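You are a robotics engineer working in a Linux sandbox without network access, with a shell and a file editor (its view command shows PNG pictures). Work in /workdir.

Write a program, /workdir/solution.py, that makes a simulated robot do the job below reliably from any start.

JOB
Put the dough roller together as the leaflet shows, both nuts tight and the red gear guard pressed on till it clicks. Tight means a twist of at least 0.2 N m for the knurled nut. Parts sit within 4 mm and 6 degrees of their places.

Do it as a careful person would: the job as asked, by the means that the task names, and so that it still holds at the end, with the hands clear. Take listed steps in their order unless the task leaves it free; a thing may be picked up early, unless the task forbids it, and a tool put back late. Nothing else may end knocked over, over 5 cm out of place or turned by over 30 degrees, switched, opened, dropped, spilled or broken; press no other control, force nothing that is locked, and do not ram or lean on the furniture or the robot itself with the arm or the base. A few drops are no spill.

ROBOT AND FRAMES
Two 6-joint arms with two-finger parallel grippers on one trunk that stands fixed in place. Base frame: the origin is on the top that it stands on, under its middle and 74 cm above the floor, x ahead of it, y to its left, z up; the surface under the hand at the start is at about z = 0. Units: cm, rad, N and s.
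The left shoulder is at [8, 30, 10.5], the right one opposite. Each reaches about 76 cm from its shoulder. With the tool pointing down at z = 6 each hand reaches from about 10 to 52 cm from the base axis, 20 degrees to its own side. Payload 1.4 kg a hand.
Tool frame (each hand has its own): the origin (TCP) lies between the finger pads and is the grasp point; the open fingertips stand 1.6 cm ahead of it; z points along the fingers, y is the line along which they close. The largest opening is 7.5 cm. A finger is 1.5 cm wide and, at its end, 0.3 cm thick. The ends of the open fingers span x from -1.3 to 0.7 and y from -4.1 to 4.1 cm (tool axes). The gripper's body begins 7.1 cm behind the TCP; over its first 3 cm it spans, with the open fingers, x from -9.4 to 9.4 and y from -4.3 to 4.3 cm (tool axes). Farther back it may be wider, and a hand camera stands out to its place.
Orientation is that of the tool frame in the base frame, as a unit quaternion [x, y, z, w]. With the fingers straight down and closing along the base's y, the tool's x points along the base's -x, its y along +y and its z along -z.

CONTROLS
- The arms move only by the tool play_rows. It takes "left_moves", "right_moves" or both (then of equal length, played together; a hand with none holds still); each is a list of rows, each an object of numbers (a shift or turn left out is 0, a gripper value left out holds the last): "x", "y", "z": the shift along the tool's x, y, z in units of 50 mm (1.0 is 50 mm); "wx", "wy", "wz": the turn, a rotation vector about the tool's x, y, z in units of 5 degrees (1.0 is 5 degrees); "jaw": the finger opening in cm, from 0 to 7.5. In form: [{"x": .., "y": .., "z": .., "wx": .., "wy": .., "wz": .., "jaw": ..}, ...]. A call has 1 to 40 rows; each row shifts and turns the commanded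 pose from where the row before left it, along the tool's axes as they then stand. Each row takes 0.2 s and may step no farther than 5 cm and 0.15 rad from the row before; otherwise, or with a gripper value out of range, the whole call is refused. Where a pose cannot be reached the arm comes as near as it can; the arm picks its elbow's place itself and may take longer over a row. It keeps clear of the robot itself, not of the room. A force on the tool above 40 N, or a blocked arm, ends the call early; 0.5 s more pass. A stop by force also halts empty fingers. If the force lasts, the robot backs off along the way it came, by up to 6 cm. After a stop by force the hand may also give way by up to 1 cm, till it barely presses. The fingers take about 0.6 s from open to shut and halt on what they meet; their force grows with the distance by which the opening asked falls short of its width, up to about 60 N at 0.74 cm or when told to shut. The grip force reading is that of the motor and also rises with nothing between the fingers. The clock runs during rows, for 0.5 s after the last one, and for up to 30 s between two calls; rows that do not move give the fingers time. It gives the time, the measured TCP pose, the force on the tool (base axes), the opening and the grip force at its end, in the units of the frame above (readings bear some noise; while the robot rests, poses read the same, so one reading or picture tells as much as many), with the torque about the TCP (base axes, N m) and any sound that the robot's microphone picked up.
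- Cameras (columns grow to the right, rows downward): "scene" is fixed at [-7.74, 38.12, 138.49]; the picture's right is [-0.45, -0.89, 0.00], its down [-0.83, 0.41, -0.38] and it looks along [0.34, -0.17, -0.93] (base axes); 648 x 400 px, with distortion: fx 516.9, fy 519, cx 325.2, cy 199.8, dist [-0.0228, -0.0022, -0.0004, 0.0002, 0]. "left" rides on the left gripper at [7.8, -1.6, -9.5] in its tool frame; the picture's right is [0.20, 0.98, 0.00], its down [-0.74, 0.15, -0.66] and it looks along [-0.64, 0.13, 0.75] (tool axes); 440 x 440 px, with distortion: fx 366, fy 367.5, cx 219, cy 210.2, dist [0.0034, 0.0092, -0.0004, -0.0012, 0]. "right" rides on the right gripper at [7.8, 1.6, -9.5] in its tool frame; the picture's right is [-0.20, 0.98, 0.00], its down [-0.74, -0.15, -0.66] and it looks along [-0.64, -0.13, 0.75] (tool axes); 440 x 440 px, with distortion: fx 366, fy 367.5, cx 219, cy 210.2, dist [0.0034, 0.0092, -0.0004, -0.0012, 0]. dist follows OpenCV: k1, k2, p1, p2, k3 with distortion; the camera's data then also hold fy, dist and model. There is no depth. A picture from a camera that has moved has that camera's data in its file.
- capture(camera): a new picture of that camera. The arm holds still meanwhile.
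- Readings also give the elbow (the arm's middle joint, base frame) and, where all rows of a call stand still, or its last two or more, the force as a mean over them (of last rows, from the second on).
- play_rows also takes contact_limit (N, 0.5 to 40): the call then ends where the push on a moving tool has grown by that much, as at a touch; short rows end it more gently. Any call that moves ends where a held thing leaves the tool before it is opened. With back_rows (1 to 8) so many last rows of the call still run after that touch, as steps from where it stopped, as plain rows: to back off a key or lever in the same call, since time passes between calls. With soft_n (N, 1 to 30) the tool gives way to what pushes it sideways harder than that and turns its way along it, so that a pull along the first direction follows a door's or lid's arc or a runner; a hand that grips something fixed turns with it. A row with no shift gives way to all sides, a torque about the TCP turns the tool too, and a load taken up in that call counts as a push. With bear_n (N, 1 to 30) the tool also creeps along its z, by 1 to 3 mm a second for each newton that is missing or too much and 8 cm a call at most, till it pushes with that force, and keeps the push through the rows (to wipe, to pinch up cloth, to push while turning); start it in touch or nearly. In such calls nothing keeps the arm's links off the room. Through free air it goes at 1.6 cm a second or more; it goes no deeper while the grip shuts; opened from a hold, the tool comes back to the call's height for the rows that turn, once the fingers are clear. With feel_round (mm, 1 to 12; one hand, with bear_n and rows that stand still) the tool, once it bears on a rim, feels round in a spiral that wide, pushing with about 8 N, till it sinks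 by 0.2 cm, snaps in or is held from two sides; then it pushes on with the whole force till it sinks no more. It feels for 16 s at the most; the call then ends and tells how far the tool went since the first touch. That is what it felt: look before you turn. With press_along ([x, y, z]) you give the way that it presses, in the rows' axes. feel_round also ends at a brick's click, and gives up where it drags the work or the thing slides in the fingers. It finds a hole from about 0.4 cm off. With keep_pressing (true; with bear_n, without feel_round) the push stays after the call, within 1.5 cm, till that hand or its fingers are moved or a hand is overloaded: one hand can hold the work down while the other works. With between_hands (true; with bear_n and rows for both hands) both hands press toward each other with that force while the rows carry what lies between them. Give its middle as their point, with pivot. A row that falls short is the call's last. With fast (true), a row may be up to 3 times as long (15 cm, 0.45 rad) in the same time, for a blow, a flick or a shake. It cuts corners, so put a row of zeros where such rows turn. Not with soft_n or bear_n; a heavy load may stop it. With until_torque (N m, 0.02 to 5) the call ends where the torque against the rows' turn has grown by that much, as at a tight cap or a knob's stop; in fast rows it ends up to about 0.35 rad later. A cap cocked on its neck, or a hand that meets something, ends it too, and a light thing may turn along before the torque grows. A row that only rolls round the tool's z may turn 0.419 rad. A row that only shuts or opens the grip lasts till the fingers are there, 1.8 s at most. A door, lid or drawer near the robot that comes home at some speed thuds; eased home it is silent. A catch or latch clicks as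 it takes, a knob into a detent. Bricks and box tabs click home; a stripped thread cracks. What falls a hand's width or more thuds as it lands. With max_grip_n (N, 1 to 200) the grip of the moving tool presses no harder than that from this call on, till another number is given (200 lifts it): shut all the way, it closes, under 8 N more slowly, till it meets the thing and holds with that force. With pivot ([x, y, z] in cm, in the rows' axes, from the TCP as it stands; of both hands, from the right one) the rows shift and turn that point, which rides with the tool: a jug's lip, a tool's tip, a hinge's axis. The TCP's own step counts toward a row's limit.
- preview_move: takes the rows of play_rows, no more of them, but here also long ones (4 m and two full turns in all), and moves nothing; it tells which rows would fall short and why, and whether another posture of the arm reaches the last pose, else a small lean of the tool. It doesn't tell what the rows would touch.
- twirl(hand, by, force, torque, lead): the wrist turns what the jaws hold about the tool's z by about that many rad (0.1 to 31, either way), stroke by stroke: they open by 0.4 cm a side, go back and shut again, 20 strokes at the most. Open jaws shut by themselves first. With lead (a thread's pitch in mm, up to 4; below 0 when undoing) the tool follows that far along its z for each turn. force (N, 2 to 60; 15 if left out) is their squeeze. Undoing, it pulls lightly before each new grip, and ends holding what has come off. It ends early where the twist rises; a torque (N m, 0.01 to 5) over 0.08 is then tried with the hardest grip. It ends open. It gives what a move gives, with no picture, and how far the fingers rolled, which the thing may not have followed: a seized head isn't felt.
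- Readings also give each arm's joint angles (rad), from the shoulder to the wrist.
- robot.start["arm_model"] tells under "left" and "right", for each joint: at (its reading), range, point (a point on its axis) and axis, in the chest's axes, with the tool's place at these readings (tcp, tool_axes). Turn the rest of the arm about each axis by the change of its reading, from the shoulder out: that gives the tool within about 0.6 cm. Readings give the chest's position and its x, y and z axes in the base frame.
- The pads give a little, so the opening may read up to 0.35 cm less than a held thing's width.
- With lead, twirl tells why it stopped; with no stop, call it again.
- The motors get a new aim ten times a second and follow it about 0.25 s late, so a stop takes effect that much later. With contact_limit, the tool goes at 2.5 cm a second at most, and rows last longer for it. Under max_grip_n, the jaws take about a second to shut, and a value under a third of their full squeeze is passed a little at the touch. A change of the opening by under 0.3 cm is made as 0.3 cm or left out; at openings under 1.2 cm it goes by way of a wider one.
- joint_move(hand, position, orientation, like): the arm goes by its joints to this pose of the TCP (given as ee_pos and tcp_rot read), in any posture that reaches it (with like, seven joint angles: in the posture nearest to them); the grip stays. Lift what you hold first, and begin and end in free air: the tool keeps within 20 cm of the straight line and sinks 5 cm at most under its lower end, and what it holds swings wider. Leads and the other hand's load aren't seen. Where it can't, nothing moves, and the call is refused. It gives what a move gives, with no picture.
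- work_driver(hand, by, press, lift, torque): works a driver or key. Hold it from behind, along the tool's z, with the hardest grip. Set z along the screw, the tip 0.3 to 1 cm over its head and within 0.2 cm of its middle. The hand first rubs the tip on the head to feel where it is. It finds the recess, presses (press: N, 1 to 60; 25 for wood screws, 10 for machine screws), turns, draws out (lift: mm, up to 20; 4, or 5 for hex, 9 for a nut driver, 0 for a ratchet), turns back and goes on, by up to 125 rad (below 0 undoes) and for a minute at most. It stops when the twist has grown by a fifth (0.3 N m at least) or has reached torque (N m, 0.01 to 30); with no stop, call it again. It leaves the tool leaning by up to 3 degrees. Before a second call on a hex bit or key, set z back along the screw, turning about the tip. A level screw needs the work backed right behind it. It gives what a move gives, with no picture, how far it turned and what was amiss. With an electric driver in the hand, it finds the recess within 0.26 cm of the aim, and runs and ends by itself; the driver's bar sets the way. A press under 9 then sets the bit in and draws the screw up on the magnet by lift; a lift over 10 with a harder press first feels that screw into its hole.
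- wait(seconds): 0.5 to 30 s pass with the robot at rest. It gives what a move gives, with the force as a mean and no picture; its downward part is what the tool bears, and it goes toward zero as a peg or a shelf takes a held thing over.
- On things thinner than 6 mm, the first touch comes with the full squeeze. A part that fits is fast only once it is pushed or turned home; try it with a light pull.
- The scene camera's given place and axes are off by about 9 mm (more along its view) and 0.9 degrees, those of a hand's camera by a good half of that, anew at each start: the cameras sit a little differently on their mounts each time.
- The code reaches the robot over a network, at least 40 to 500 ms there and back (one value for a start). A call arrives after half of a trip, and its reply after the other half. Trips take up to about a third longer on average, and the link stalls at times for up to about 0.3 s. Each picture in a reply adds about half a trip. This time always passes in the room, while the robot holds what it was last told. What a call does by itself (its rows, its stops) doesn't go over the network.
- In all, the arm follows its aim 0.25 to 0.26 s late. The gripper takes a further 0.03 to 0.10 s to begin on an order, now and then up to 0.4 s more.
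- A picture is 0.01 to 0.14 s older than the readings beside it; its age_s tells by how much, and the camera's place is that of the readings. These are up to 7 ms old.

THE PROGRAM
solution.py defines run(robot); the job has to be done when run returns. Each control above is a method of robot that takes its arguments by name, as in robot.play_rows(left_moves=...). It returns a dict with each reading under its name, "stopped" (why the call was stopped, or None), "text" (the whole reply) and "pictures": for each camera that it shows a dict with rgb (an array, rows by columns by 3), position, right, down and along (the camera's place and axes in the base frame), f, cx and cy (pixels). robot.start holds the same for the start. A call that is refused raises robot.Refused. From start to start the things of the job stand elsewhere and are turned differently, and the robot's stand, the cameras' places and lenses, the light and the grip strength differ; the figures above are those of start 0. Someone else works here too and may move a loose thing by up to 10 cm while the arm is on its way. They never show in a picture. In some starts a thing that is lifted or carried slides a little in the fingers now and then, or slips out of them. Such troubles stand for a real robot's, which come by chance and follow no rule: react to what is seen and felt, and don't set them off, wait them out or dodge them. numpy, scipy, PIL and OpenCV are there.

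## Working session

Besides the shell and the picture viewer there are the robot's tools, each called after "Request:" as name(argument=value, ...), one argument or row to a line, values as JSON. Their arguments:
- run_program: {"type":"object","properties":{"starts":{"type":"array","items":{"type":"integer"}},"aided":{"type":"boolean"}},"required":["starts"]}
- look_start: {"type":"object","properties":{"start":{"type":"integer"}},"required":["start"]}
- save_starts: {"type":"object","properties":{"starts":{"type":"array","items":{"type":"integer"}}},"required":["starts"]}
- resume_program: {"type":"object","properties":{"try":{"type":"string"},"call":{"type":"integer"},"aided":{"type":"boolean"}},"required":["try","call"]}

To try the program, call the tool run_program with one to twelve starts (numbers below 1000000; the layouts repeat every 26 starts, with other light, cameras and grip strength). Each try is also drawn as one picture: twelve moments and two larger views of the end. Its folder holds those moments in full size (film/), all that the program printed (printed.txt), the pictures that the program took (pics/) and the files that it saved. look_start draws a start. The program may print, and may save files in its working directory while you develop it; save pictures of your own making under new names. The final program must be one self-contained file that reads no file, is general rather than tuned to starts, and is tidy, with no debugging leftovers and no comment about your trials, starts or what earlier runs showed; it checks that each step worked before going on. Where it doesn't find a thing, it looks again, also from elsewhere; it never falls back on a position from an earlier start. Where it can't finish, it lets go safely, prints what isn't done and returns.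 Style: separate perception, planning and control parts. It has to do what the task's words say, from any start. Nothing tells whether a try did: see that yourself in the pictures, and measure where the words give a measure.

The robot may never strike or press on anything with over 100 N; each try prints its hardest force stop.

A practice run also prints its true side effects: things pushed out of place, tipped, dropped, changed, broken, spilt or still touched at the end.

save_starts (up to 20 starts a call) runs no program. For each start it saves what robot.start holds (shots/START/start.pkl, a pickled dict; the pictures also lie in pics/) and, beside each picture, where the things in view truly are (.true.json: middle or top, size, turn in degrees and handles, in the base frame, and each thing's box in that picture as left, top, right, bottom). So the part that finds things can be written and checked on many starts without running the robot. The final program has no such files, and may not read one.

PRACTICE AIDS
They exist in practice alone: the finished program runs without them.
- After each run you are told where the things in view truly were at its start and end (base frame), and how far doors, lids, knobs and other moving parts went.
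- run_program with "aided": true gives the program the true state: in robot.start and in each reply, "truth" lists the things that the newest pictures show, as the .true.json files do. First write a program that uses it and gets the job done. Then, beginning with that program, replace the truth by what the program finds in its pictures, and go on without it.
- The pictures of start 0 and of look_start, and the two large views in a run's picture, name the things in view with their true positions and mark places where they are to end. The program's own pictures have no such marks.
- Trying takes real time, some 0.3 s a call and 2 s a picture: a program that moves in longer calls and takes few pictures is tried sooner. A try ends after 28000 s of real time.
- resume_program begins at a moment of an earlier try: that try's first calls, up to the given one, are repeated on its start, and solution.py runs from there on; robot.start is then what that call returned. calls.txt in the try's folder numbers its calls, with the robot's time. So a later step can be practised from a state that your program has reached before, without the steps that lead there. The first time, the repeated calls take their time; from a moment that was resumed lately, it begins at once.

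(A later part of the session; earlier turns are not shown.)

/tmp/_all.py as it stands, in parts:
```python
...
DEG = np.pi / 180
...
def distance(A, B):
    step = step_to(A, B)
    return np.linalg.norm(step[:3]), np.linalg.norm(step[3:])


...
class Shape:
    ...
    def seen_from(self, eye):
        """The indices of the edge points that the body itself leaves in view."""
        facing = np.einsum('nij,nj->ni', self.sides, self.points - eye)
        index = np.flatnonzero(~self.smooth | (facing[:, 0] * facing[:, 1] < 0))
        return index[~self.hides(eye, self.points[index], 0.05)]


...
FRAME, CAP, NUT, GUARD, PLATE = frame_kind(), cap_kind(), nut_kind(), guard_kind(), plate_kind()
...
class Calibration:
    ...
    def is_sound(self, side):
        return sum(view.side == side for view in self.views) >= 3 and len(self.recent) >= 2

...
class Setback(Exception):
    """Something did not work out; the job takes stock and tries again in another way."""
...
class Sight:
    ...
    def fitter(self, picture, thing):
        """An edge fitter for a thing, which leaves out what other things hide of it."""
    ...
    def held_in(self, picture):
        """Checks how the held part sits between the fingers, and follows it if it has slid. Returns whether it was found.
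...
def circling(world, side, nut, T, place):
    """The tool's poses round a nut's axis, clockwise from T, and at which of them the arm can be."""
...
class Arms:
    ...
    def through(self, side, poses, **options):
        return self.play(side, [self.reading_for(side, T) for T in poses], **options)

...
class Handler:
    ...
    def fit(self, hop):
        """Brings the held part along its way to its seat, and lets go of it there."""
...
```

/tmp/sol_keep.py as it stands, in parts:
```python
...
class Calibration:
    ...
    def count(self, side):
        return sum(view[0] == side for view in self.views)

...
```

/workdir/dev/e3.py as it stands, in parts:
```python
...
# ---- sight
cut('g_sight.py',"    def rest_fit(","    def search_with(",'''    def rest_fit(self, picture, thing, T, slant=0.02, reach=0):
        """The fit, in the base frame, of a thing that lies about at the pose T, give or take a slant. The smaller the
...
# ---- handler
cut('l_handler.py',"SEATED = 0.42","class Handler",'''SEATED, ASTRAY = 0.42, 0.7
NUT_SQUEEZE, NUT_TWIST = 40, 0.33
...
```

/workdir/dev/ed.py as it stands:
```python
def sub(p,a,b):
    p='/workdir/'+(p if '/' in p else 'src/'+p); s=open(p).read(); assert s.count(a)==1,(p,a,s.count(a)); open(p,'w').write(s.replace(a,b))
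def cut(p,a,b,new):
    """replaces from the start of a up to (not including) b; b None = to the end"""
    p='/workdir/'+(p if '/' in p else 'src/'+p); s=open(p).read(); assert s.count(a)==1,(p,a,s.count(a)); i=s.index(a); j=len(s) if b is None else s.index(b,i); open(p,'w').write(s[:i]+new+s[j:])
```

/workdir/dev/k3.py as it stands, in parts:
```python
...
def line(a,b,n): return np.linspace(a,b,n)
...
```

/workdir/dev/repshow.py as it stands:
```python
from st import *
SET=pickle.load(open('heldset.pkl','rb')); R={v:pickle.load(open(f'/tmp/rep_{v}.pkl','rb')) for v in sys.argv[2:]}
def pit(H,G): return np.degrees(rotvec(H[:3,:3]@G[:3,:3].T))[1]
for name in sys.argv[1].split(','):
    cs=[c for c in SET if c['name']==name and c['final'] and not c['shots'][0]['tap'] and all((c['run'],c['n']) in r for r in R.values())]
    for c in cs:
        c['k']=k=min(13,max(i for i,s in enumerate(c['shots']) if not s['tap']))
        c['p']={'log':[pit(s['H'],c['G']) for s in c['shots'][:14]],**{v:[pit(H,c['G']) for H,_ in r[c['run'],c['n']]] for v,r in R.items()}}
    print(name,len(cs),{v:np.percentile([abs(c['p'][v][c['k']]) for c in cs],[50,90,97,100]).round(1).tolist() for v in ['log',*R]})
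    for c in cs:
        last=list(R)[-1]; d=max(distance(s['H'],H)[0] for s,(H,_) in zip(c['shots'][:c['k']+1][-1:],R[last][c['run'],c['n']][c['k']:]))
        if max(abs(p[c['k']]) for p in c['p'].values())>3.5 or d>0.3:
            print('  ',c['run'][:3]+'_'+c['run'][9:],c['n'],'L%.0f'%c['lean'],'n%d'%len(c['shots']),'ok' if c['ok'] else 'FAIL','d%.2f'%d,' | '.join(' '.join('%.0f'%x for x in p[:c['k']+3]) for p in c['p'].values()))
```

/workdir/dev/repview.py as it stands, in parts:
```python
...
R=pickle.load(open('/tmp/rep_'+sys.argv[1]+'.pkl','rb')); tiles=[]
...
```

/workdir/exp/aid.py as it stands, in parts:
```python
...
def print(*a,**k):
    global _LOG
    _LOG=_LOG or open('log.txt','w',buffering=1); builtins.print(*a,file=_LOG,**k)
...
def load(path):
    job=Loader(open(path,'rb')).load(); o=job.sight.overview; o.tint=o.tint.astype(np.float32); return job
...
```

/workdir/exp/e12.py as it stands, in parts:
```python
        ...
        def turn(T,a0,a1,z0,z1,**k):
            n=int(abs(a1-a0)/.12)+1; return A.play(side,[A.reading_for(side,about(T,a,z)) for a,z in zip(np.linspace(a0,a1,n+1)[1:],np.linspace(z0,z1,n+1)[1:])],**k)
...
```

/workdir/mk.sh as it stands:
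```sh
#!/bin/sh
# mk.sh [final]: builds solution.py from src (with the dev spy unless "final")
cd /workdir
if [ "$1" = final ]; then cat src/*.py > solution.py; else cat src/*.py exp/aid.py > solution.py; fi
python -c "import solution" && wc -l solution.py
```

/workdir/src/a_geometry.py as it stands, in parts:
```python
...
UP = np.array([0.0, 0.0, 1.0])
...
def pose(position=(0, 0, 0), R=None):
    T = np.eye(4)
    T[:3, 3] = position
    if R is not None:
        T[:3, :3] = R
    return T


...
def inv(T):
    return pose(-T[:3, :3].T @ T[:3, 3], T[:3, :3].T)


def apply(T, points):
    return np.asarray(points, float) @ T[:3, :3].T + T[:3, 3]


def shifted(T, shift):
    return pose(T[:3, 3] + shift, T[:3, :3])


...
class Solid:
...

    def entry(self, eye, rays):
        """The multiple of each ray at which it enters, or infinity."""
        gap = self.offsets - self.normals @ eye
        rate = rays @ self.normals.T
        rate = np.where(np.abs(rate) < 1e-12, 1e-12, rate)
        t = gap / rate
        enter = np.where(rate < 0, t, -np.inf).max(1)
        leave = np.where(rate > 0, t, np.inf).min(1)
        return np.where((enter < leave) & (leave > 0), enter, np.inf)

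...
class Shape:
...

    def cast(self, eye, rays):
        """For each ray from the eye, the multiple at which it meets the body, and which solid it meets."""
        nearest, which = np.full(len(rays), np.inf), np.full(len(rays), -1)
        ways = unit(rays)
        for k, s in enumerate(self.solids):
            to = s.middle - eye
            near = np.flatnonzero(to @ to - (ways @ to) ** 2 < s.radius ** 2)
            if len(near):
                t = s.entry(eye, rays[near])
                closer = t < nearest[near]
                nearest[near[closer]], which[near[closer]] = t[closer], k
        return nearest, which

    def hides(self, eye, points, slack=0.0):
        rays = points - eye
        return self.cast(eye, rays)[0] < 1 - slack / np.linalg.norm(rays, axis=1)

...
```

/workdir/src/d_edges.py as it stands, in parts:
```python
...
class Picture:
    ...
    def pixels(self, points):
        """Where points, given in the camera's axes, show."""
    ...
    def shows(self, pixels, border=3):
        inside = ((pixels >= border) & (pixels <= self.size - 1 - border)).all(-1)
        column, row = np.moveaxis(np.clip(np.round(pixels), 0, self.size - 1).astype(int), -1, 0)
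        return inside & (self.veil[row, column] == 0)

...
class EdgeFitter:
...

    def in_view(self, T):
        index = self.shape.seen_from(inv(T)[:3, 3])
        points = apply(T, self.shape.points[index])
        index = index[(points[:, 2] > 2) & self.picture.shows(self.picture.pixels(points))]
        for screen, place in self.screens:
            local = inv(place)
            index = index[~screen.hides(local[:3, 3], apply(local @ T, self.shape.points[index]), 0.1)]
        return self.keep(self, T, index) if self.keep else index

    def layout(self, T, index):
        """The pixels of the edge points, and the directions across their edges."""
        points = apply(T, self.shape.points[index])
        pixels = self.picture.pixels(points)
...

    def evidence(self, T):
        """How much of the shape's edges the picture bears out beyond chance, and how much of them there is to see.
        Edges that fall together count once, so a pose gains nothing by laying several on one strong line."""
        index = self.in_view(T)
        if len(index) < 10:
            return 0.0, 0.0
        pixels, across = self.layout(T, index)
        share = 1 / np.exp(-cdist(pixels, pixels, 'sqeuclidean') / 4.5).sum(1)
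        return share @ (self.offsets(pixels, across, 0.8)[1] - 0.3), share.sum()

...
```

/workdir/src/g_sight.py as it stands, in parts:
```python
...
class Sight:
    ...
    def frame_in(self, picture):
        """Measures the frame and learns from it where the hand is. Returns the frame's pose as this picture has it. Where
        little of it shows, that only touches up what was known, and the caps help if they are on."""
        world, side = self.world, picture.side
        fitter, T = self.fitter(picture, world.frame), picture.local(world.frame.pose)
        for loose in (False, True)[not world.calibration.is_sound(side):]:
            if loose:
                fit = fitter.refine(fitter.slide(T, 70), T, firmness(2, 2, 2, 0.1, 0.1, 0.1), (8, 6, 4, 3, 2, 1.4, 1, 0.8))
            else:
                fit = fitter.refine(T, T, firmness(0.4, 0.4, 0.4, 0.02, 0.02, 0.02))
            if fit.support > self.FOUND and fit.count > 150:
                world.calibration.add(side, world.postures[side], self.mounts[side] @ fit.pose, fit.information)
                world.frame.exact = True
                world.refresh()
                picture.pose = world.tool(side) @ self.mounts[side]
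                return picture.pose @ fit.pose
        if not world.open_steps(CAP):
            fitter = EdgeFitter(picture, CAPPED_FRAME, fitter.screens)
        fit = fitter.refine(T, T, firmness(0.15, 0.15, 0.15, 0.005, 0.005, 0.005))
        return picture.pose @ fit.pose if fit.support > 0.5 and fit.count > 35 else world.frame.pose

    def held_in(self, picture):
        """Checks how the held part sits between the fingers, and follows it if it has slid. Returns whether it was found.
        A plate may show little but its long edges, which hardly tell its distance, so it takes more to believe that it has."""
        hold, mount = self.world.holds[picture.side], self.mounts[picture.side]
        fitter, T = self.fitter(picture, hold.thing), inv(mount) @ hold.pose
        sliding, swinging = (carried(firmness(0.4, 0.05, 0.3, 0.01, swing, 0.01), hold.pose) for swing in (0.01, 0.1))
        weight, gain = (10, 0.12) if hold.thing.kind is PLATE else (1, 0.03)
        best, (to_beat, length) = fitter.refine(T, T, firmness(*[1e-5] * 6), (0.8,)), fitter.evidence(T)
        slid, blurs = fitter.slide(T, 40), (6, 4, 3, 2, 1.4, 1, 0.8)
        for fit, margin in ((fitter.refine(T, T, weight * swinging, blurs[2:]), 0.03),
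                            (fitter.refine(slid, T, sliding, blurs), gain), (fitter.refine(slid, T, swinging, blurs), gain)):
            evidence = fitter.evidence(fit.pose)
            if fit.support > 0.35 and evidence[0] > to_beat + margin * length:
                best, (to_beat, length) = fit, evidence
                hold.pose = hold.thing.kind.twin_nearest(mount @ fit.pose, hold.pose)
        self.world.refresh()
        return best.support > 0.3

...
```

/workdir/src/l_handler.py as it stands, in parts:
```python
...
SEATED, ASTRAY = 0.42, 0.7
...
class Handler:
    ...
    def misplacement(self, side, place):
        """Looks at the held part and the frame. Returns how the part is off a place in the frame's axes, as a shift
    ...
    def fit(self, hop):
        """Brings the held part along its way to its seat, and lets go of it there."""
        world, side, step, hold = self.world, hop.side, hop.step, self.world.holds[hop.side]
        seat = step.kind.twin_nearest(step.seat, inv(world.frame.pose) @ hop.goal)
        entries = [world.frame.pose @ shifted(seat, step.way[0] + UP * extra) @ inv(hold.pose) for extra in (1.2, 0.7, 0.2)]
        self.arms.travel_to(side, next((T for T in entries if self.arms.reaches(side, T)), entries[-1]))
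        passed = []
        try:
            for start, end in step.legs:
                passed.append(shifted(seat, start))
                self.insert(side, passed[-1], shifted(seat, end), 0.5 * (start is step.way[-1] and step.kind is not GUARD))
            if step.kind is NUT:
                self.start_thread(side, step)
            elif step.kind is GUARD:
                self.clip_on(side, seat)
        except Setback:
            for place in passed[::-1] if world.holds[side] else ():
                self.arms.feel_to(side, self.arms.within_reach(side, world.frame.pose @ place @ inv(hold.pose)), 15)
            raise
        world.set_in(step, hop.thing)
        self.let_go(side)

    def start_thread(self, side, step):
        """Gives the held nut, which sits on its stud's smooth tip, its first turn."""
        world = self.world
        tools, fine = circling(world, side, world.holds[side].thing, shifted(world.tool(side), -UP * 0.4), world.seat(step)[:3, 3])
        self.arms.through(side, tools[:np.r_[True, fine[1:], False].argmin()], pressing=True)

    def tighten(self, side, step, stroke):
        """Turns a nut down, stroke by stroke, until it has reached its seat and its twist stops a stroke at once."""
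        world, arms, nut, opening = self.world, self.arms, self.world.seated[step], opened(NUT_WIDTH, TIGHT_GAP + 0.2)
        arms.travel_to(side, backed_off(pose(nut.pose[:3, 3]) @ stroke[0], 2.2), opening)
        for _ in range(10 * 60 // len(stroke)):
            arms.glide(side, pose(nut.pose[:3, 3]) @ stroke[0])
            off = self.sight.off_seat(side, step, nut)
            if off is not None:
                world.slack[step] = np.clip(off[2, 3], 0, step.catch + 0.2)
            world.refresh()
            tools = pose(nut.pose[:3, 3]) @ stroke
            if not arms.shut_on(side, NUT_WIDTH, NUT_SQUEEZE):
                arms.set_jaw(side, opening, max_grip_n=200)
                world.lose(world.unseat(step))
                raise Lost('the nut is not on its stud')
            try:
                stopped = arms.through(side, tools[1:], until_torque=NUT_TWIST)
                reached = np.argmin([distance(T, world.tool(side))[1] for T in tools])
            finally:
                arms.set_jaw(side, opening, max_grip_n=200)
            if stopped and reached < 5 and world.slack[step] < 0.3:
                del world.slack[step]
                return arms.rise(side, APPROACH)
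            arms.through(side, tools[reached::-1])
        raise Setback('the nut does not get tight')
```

```bash
cd /workdir; mkdir -p old/src_044; cp src/*.py old/src_044/; cd dev; cat > _e.py <<'EOF'
from ed import *
sub('a_geometry.py','''    def entry(self, eye, rays):
        """The multiple of each ray at which it enters, or infinity."""
        gap = self.offsets - self.normals @ eye''','''    def entry(self, eye, rays, grow=0.0):
        """The multiple of each ray at which it enters, or infinity."""
        gap = self.offsets + grow - self.normals @ eye''')
sub('a_geometry.py','def cast(self, eye, rays):','def cast(self, eye, rays, grow=0.0):')
sub('a_geometry.py','''(ways @ to) ** 2 < s.radius ** 2)
            if len(near):
                t = s.entry(eye, rays[near])''','''(ways @ to) ** 2 < (s.radius + grow) ** 2)
            if len(near):
                t = s.entry(eye, rays[near], grow)''')
sub('a_geometry.py','''    def hides(self, eye, points, slack=0.0):
        rays = points - eye
        return self.cast(eye, rays)[0]''','''    def hides(self, eye, points, slack, grow=0.0):
        """Which points lie behind the body, made larger by `grow`, by more than the slack."""
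        rays = points - eye
        return self.cast(eye, rays, grow)[0]''')
sub('g_sight.py','''        for loose in (False, True)[not world.calibration.is_sound(side):]:''','''        sound = world.calibration.is_sound(side)
        for loose in (False, True)[not sound:]:''')
sub('g_sight.py','fit.count > 150:','fit.count > (260 if sound else 150):')
cut('l_handler.py','    def start_thread(','    def tighten(','''    def start_thread(self, side, place):
        """Gives the held nut, which sits on its stud's smooth tip, its first turn. Turns it back if it has not stayed on."""
        world, T = self.world, self.misplacement(side, place)[2]
        tools, fine = circling(world, side, world.holds[side].thing, T, (T @ world.holds[side].pose)[:3, 3])
        tools = tools[:np.r_[True, fine[1:], False].argmin()]
        self.arms.through(side, pose(-0.7 * UP) @ np.array([T, T, *tools]), pressing=True)
        shift = self.misplacement(side, place)[0]
        if shift[2] > SEATED + 0.2 or np.linalg.norm(shift[:2]) > ASTRAY:
            self.arms.through(side, pose(max(shift[2], 0) * UP) @ tools[::-1])
            raise Setback('the nut has come off its stud')

''')
sub('l_handler.py','self.start_thread(side, step)','self.start_thread(side, shifted(seat, UP * step.catch))')
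EOF
python _e.py; grep -n "\.hides(" ../src/*.py; cat heldset.py; cat st.py lib.py | head -60
```

```text
../src/a_geometry.py:248:        return index[~self.hides(eye, self.points[index], 0.05)]
../src/d_edges.py:127:            index = index[~screen.hides(local[:3, 3], apply(local @ T, self.shape.points[index]), 0.1)]
../src/h_space.py:225:    hidden |= fingers(FULL_OPENING).hides(mount[:3, 3], apply(mount, local.reshape(-1, 3))).reshape(hidden.shape)
"""heldset.py RUNS: collects every carry's in-hand pictures for replay -> heldset.pkl"""
from st import *
out=[]
for r in sys.argv[1:]:
  for d in sorted(glob.glob(f'/workdir/runs/{r}_start*')):
    cur=None; run=os.path.basename(d)
    caps=[int(l.split()[0]) for l in open(f'{d}/calls.txt') if 'capture' in l]
    fs=[f for f in sorted(glob.glob(f'{d}/pics/*.png'),key=lambda f:int(os.path.basename(f).split('_')[0])) if not os.path.basename(f).startswith('000')]
    for l in open(d+'/log.txt',errors='ignore'):
        if l.startswith('=='):
            cur=None
            if ' carry ' in l:
                m=re.search(r'carry (.*) (left|right)',l); v=nums(l[l.index('grip'):]); G=pose(v[:3],rot_of(np.radians(v[3:6])))
                cur=dict(run=run,n=int(l.split()[1][1:]),name=m[1],side=m[2],G=inv(G),width=v[6],shots=[],tap=False,final=' final ' in l,ok=True,lean=np.degrees(np.arccos(abs(G[2,2])))); out.append(cur)
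        elif cur and l.startswith('Setback'): cur['ok']=False; cur['why']=l[9:].strip(); cur=None
        elif cur and ' tap' in l: cur['tap']=True
        elif cur and re.match(r'  #\d+ held ',l) and int(l.split()[0][1:]) in caps:
            v=nums(l[l.index('['):]); n=int(l.split()[0][1:])
            cur['shots'].append(dict(n=n,file=fs[caps.index(n)],H=pose(v[:3],rot_of(np.radians(v[3:]))),tap=cur['tap']))
out=[c for c in out if c['shots']]
pickle.dump(out,open('heldset.pkl','wb')); print(len(out),sum(len(c['shots']) for c in out))
"""dev: load saved job states and pictures of a run (current src)"""
from lib import *
import re,copyreg
KINDS=[k for g in BY_SIZE for k in g]; FLAT=[s for g in STAGES for s in g]; STATIC=KINDS+FLAT+[g for k in KINDS for g in k.grips+k.turning]
class Loader(pickle.Unpickler):
    def persistent_load(s,i): return None if i=='spy' else STATIC[min(i,len(STATIC)-1)] if isinstance(i,int) else globals()[i[1:]]
    def find_class(s,m,n): return globals()[n] if n in globals() and m not in sys.modules else super().find_class(m,n)
def state(run,n=None):
    d=f'/workdir/runs/{run}/st/'; ns=sorted(int(f[:-4]) for f in os.listdir(d)); n=max(k for k in ns if n is None or k<=n)
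    job=Loader(open(d+f'{n}.pkl','rb')).load(); o=job.sight.overview; o.tint=o.tint.astype(np.float32); return job
def picfile(run,n):
    caps=[int(l.split()[0]) for l in open(f'/workdir/runs/{run}/calls.txt') if 'capture' in l]
    fs=[f for f in sorted(glob.glob(f'/workdir/runs/{run}/pics/*.png'),key=lambda f:int(os.path.basename(f).split('_')[0])) if not os.path.basename(f).startswith('000')]
    return fs[caps.index(n)]
def handpic(run,n,job,opening):
    f=picfile(run,n); p=loadpic(f); p.side=side=f[:-4].split('_')[-1]; S=job.sight
    p.read=p.pose@inv(S.given[side]); p.q=posture_for(side,p.read); p.pose=job.world.calibration.true_tool(side,p.q)@S.mounts[side]
    p.veil=p.silhouette(fingers(round(opening,1)).solids,inv(S.mounts[side]),3); p.veil[385:]=1
    return p
def nums(s): return np.array([float(x) for x in re.findall(r'-?\d+\.?\d*',s)])
def helds(run,name):
    """(call, hold pose, width) of the held pictures of a kind"""
    kind=None
    for l in open(f'/workdir/runs/{run}/log.txt'):
        if l.startswith('=='): kind=name in l and 'carry' in l; w=float(l.split()[-1]) if kind else 0
        elif kind and ' held True' in l:
            v=nums(l[l.index('['):]); yield int(l.split()[0][1:]),pose(v[:3],rot_of(np.radians(v[3:]))),w
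def lies(T): return np.r_[T[:3,3],np.degrees([yaw_of(T),tilt_of(T)])].round(1)
"""dev: loads the src modules as one namespace, plus log helpers"""
import glob,pickle,sys,json,time,os
os.environ.setdefault('OMP_NUM_THREADS','1'); os.environ.setdefault('OPENBLAS_NUM_THREADS','1')
import types,linecache
_src=''.join(open(f).read() for f in sorted(glob.glob('/workdir/src/*.py')))
open('/tmp/_all.py','w').write(_src)
exec(compile(_src,'/tmp/_all.py','exec'),globals())
sys.path.insert(0,'/workdir/dev')
from zoom import tile
np.set_printoptions(precision=3,suppress=True,linewidth=200)
def meas(r,h): return pose(r[h+'_ee_pos'],Rotation.from_quat(r[h+'_tcp_rot']).as_matrix())
def qread(r,h): return np.array(r[h+'_joint angles'])[[0,1,3,4,5,6]]
def loadlog(d):
    L=pickle.load(open(glob.glob(f'/workdir/runs/{d}*/log.pkl')[0],'rb')); out=[]; last=L[0][2]; prev=last
    for k,(n,a,r) in enumerate(L):
        if 'left_ee_pos' in r: prev=last; last=r
        for h,s in (r.get('pictures') or {}).items():
            p=Picture(s); p.hand=h; p.read=last; p.prev=prev; p.truth=r.get('truth'); p.k=k; p.run=d; out.append(p)
    return out
def draw(pic,items,sc=2,boxx=None,every=1,base=None):
    im=cv2.resize((255*((pic.rgb if base is None else base)[...,::-1]/255.)**0.8).astype(np.uint8),None,fx=sc,fy=sc,interpolation=cv2.INTER_CUBIC)
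    for it in items:
        sh,T=it[:2]; f=EdgeFitter(pic,sh,it[2] if len(it)>2 else ()); i=f.in_view(T)[::every]
        if not len(i): continue
        uv,n=f.layout(T,i); d,w=f.offsets(uv,n,1.0)
        for (u,v),ww in zip((uv+.5)*sc-.5,w): cv2.circle(im,(int(u*16),int(v*16)),12,(0,255,0) if ww>.4 else (0,0,255),-1,cv2.LINE_AA,4)
    if boxx is not None: x0,y0,x1,y1=[int(max(0,b)*sc) for b in boxx]; im=im[y0:y1,x0:x1]
    return im
def closeup(p,sh,T,size=300,items=None,pad=8):
    uv=p.pixels(apply(T,sh.corners)); c=(uv.min(0)+uv.max(0))/2; r=min(p.size.min()/2,np.ptp(uv,axis=0).max()/2+pad); c=np.clip(c,r,p.size-r)
    return draw(p,items if items is not None else [(sh,T)],size/(2*r),(c[0]-r,c[1]-r,c[0]+r,c[1]+r))[:size,:size]
def bundle(make,par,free,views,blurs,psig=0.3):
```

```bash
cd /workdir/dev; cat > _e.py <<'EOF'
from ed import *
sub('a_geometry.py','def hides(self, eye, points, slack, grow=0.0):','def hides(self, eye, points, slack=0.0, grow=0.0):')
EOF
python _e.py; cat >> variants.py <<'EOF'
def off_outlines(fitter, T, index, g=0.25):
    for screen, place in fitter.screens:
        local = inv(place)
        index = index[~screen.hides(local[:3, 3], apply(local @ T, fitter.shape.points[index]), 2, g)]
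    return index
def clear_all(self,picture):
    old=self.fitter
    def f(p,t): x=old(p,t); x.keep=off_outlines; return x
    self.fitter=f
    try: return self.held_in(picture)
    finally: del self.fitter
def clear_ev(self,picture):
    old=self.fitter
    def f(p,t):
        x=old(p,t); y=old(p,t); y.keep=off_outlines; x.evidence=y.evidence; return x
    self.fitter=f
    try: return self.held_in(picture)
    finally: del self.fitter
EOF
python heldset.py 038 043 044; rm -f /tmp/rep_*.pkl; time (for v in old clear_all clear_ev; do python replay.py $v plate; done); python repshow.py plate old clear_ev clear_all | cut -c1-170
```

```text
386 2573
plate 46 {'log': [0.3, 1.1, 3.9, 11.1], 'old': [0.3, 1.2, 3.5, 10.7], 'clear_ev': [0.2, 1.0, 3.5, 10.7], 'clear_all': [0.2, 1.3, 7.0, 10.7]}
   043_1032 509 L0 n6 ok d0.04 4 5 5 5 5 5 | 4 4 4 4 4 5 | 4 4 4 4 4 5 | 4 4 4 4 4 5
   043_1032 532 L20 n6 ok d0.01 -4 -8 -11 -11 -11 -11 | -4 -7 -11 -11 -11 -11 | -4 -7 -11 -11 -11 -11 | -4 -7 -11 -11 -11 -11
   044_135 865 L40 n11 FAIL d1.96 -0 -1 -1 -1 -1 -0 -0 | -0 -1 -1 -1 -1 -1 -1 | -0 -0 -0 -0 -0 0 0 | -0 -6 -6 -6 -9 -6 -6
real	3m59.501s
user	7m3.889s
sys	0m9.346s
```

```bash
cd /workdir/dev; cat > _t.py <<'EOF'
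from st import *
SET=pickle.load(open('heldset.pkl','rb')); R={v:pickle.load(open(f'/tmp/rep_{v}.pkl','rb')) for v in ('old','clear_ev','clear_all')}
for c in SET:
    k=(c['run'],c['n'])
    if c['name']!='plate': continue
    a,b=R['old'][k],R['clear_ev'][k]
    d=[distance(x[0],y[0])[0] for x,y in zip(a,b)]
    if max(d)>0.2:
        print(k,'L%.0f'%c['lean'],c['ok'],c['G'][:3,3].round(2))
        for v in R: print('   ',v,' '.join('(%.1f %.1f)%s'%(H[0,3]-c['G'][0,3],H[2,3]-c['G'][2,3],'' if ok else '!') for H,ok in R[v][k]))
EOF
python _t.py; cat repview.py
```

```text
('043_start80', 578) L10 True [0.22 5.6  2.4 ]
    old (-0.0 0.2) (-0.0 0.2) (0.0 0.1) (0.0 -0.0) (0.1 -0.0) (0.1 -0.0) (0.1 -0.0) (-0.0 0.1) (-0.0 0.1)
    clear_ev (-0.0 0.2) (-0.0 0.2) (0.0 0.1) (0.0 -0.0) (0.1 -0.0) (0.1 -0.0) (0.1 -0.0) (0.1 -0.0) (0.1 -0.0)
    clear_all (-0.0 0.2) (-0.0 0.2) (0.0 0.1) (0.1 -0.1) (0.2 -0.1) (0.1 -0.0) (0.1 -0.0) (0.1 -0.0) (0.1 -0.0)
('044_start135', 865) L40 False [ 2.47 -5.6   0.93]
    old (0.1 -0.0) (-0.1 -0.3) (0.5 -0.1) (0.7 0.4) (1.5 0.9) (1.6 0.9) (1.6 0.9)! (2.4 0.5) (2.4 0.5) (1.9 -0.0) (1.9 -0.0)!
    clear_ev (0.1 -0.0) (0.1 -0.0) (0.1 -0.0) (0.1 -0.0) (0.1 -0.0) (0.1 -0.0) (0.1 -0.0)! (0.1 0.0) (0.1 -0.0) (0.1 -0.0) (0.1 -0.0)
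    clear_all (0.1 -0.0) (-0.1 0.0) (-0.1 0.0)! (-0.5 -0.1) (-0.3 0.1) (-0.1 0.1) (-0.1 0.1)! (0.0 0.0) (0.5 -0.7) (0.4 -0.5) (0.4 -0.5)!
from replay import *
R=pickle.load(open('/tmp/rep_'+sys.argv[1]+'.pkl','rb')); tiles=[]
for a in sys.argv[2:]:
    run,n,k=a.split(':'); c=[c for c in SET if c['run']==run.replace('_','_start') and c['n']==int(n)][0]; job=setup(c); k=int(k)
    p=pic_of(c,c['shots'][k],job); sh=job.world.holds[c['side']].thing.kind.shape; m=job.sight.mounts[c['side']]
    for H in (c['shots'][k]['H'],R[c['run'],c['n']][k][0]):
        im=draw(p,[(sh,inv(m)@H)],2); uv=p.pixels(apply(inv(m)@H,sh.corners)); r=min(220,np.ptp(uv,axis=0).max()/2+15); cc=np.clip((uv.min(0)+uv.max(0))/2,r,440-r)
        im=im[int(2*(cc[1]-r)):int(2*(cc[1]+r)),int(2*(cc[0]-r)):int(2*(cc[0]+r))]; tiles.append(cv2.resize(im,(400,400),interpolation=cv2.INTER_AREA))
while len(tiles)%4: tiles.append(tiles[0]*0)
cv2.imwrite('/tmp/m.jpg',np.vstack([np.hstack(tiles[i:i+4]) for i in range(0,len(tiles),4)]))
```

```bash
cd /workdir/dev; cat > _e.py <<'EOF'
from ed import *
sub('d_edges.py','''    def in_view(self, T):
        index = self.shape.seen_from(inv(T)[:3, 3])
        points = apply(T, self.shape.points[index])
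        index = index[(points[:, 2] > 2) & self.picture.shows(self.picture.pixels(points))]
        for screen, place in self.screens:
            local = inv(place)
            index = index[~screen.hides(local[:3, 3], apply(local @ T, self.shape.points[index]), 0.1)]
        return self.keep(self, T, index) if self.keep else index
''','''    def in_view(self, T):
        index = self.shape.seen_from(inv(T)[:3, 3])
        points = apply(T, self.shape.points[index])
        index = self.unscreened(T, index[(points[:, 2] > 2) & self.picture.shows(self.picture.pixels(points))], 0.1)
        return self.keep(self, T, index) if self.keep else index

    def unscreened(self, T, index, slack, grow=0.0):
        for screen, place in self.screens:
            local = inv(place)
            index = index[~screen.hides(local[:3, 3], apply(local @ T, self.shape.points[index]), slack, grow)]
        return index
''')
sub('d_edges.py','''so a pose gains nothing by laying several on one strong line."""
        index = self.in_view(T)
''','''so a pose gains nothing by laying several on one strong line, and those
        beside the outline of something nearer do not count."""
        index = self.unscreened(T, self.in_view(T), 2, 0.25)
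''')
EOF
python _e.py; cd ..; ./mk.sh; cd dev; python heldset.py 044; rm /tmp/rep_*; time python replay.py old all; cat > _t.py <<'EOF'
from st import *
SET=pickle.load(open('heldset.pkl','rb')); R=pickle.load(open(f'/tmp/rep_old.pkl','rb'))
for c in SET:
    k=(c['run'],c['n'])
    d=np.array([distance(x[0],s['H']) for x,s in zip(R[k],c['shots'])])
    if d[:,0].max()>0.25 or d[:,1].max()>2.5*DEG: print(k,c['name'],'L%.0f'%c['lean'],c['ok'],d[:,0].round(1),(d[:,1]/DEG).round())
EOF
python _t.py
```

```text
2951 solution.py
142 973
('044_start135', 865) plate L40 False [0.  0.4 0.4 0.7 1.7 1.7 1.7 2.3 2.3 1.8 1.8] [0. 1. 1. 1. 1. 1. 1. 1. 1. 1. 1.]
('044_start153', 14) short bearing L20 True [0.  0.  0.  0.  0.  0.  0.  0.  0.3 0.4 0.4] [0. 0. 0. 0. 0. 0. 0. 0. 1. 1. 1.]
('044_start161', 631) guard L30 True [0.5 0.  0.  0.  0.  0.  0.  0.  0.  0.  0.  0.  0.  0. ] [1. 0. 0. 0. 0. 0. 0. 0. 0. 0. 0. 0. 0. 0.]
('044_start67', 43) short bearing L10 True [0.  0.  0.  0.  0.  0.8] [0. 0. 0. 0. 0. 1.]
('044_start70', 479) guard L10 True [0.  0.  0.  0.  0.4 0.4 0.4 0.4 0.4 0.4 0.4 0.4] [0. 0. 0. 0. 1. 1. 1. 1. 1. 1. 1. 1.]
('044_start77', 127) tall bearing L20 True [0.  0.  0.  0.  0.9] [0. 0. 0. 0. 0.]
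real	3m23.727s
user	6m19.142s
sys	0m8.832s
```

```bash
cd /workdir/dev; python repview.py old 044_67:43:5 044_77:127:4 044_70:479:4 044_153:14:9
```

```text
(no output)
```

View /tmp/m.jpg

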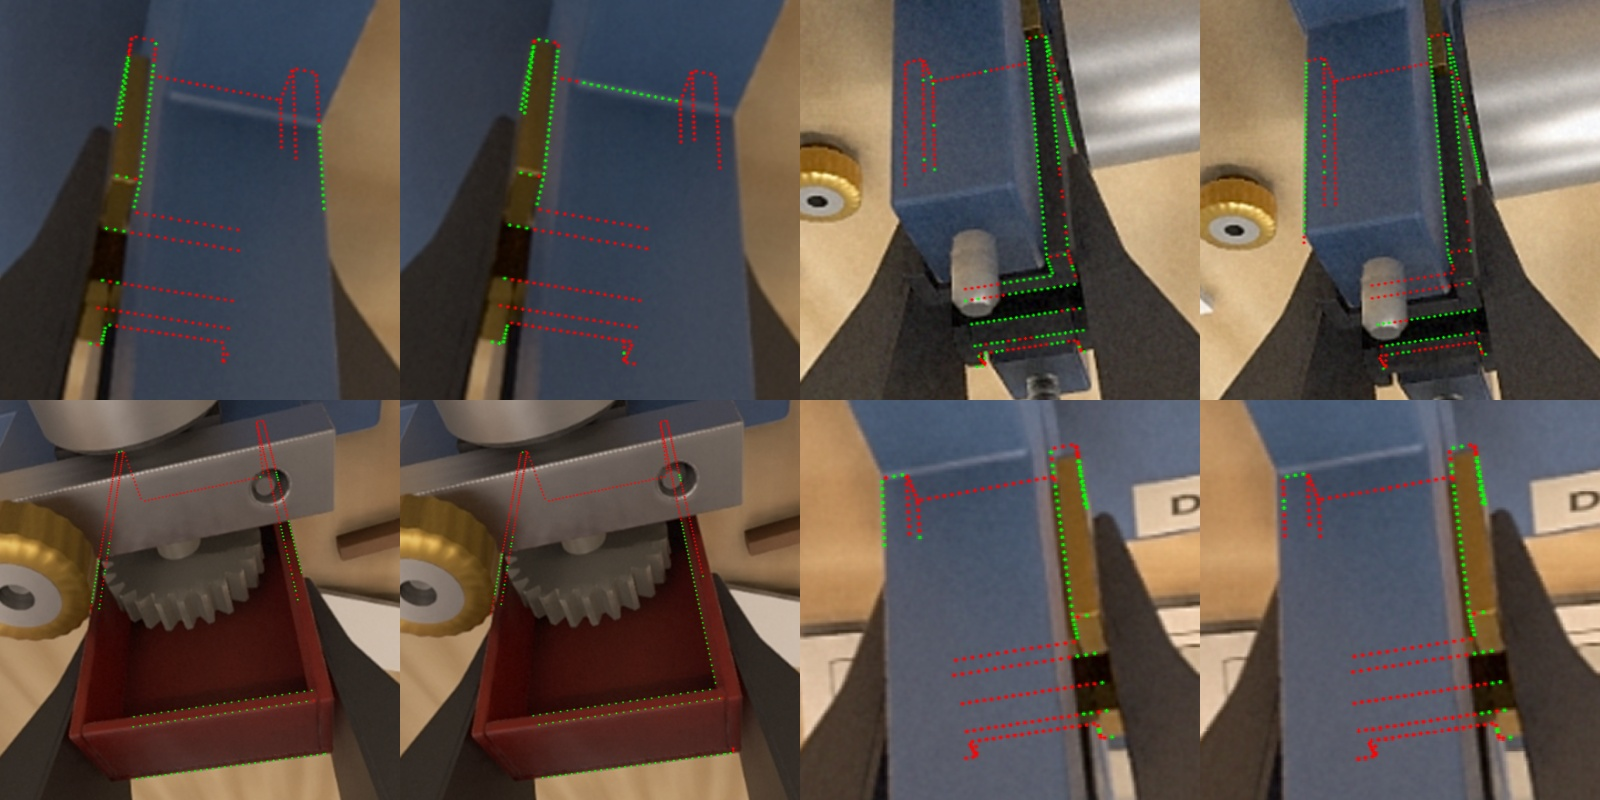

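```bash
cd /workdir/dev; cat > _e.py <<'EOF'
from ed import *
sub('d_edges.py','def evidence(self, T):','def evidence(self, T, fringe):')
sub('d_edges.py','''and those
        beside the outline of something nearer do not count."""
        index = self.unscreened(T, self.in_view(T), 2, 0.25)
''','''and those
        within a fringe round something nearer do not count."""
        index = self.unscreened(T, self.in_view(T), 2, fringe)
''')
sub('g_sight.py','weight, gain = (10, 0.12) if hold.thing.kind is PLATE else (1, 0.03)','weight, gain, fringe = (10, 0.12, 0.25) if hold.thing.kind is PLATE else (1, 0.03, 0.0)')
sub('g_sight.py','fitter.evidence(T)','fitter.evidence(T, fringe)')
sub('g_sight.py','fitter.evidence(fit.pose)','fitter.evidence(fit.pose, fringe)')
EOF
python _e.py; cd ..; ./mk.sh; cd dev; rm /tmp/rep_*; python replay.py old all; python _t.py
```

```text
2951 solution.py
('044_start135', 865) plate L40 False [0.  0.4 0.4 0.7 1.7 1.7 1.7 2.3 2.3 1.8 1.8] [0. 1. 1. 1. 1. 1. 1. 1. 1. 1. 1.]
('044_start153', 14) short bearing L20 True [0.  0.  0.  0.  0.  0.  0.  0.  0.3 0.4 0.4] [0. 0. 0. 0. 0. 0. 0. 0. 1. 1. 1.]
('044_start161', 631) guard L30 True [0.5 0.  0.  0.  0.  0.  0.  0.  0.  0.  0.1 0.  0.  0. ] [1. 0. 0. 0. 0. 0. 0. 0. 0. 0. 0. 0. 0. 0.]
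('044_start70', 479) guard L10 True [0.  0.  0.  0.  0.4 0.4 0.4 0.4 0.4 0.4 0.4 0.4] [0. 0. 0. 0. 1. 1. 1. 1. 1. 1. 1. 1.]
('044_start77', 127) tall bearing L20 True [0.  0.  0.  0.  0.9] [0. 0. 0. 0. 0.]
```

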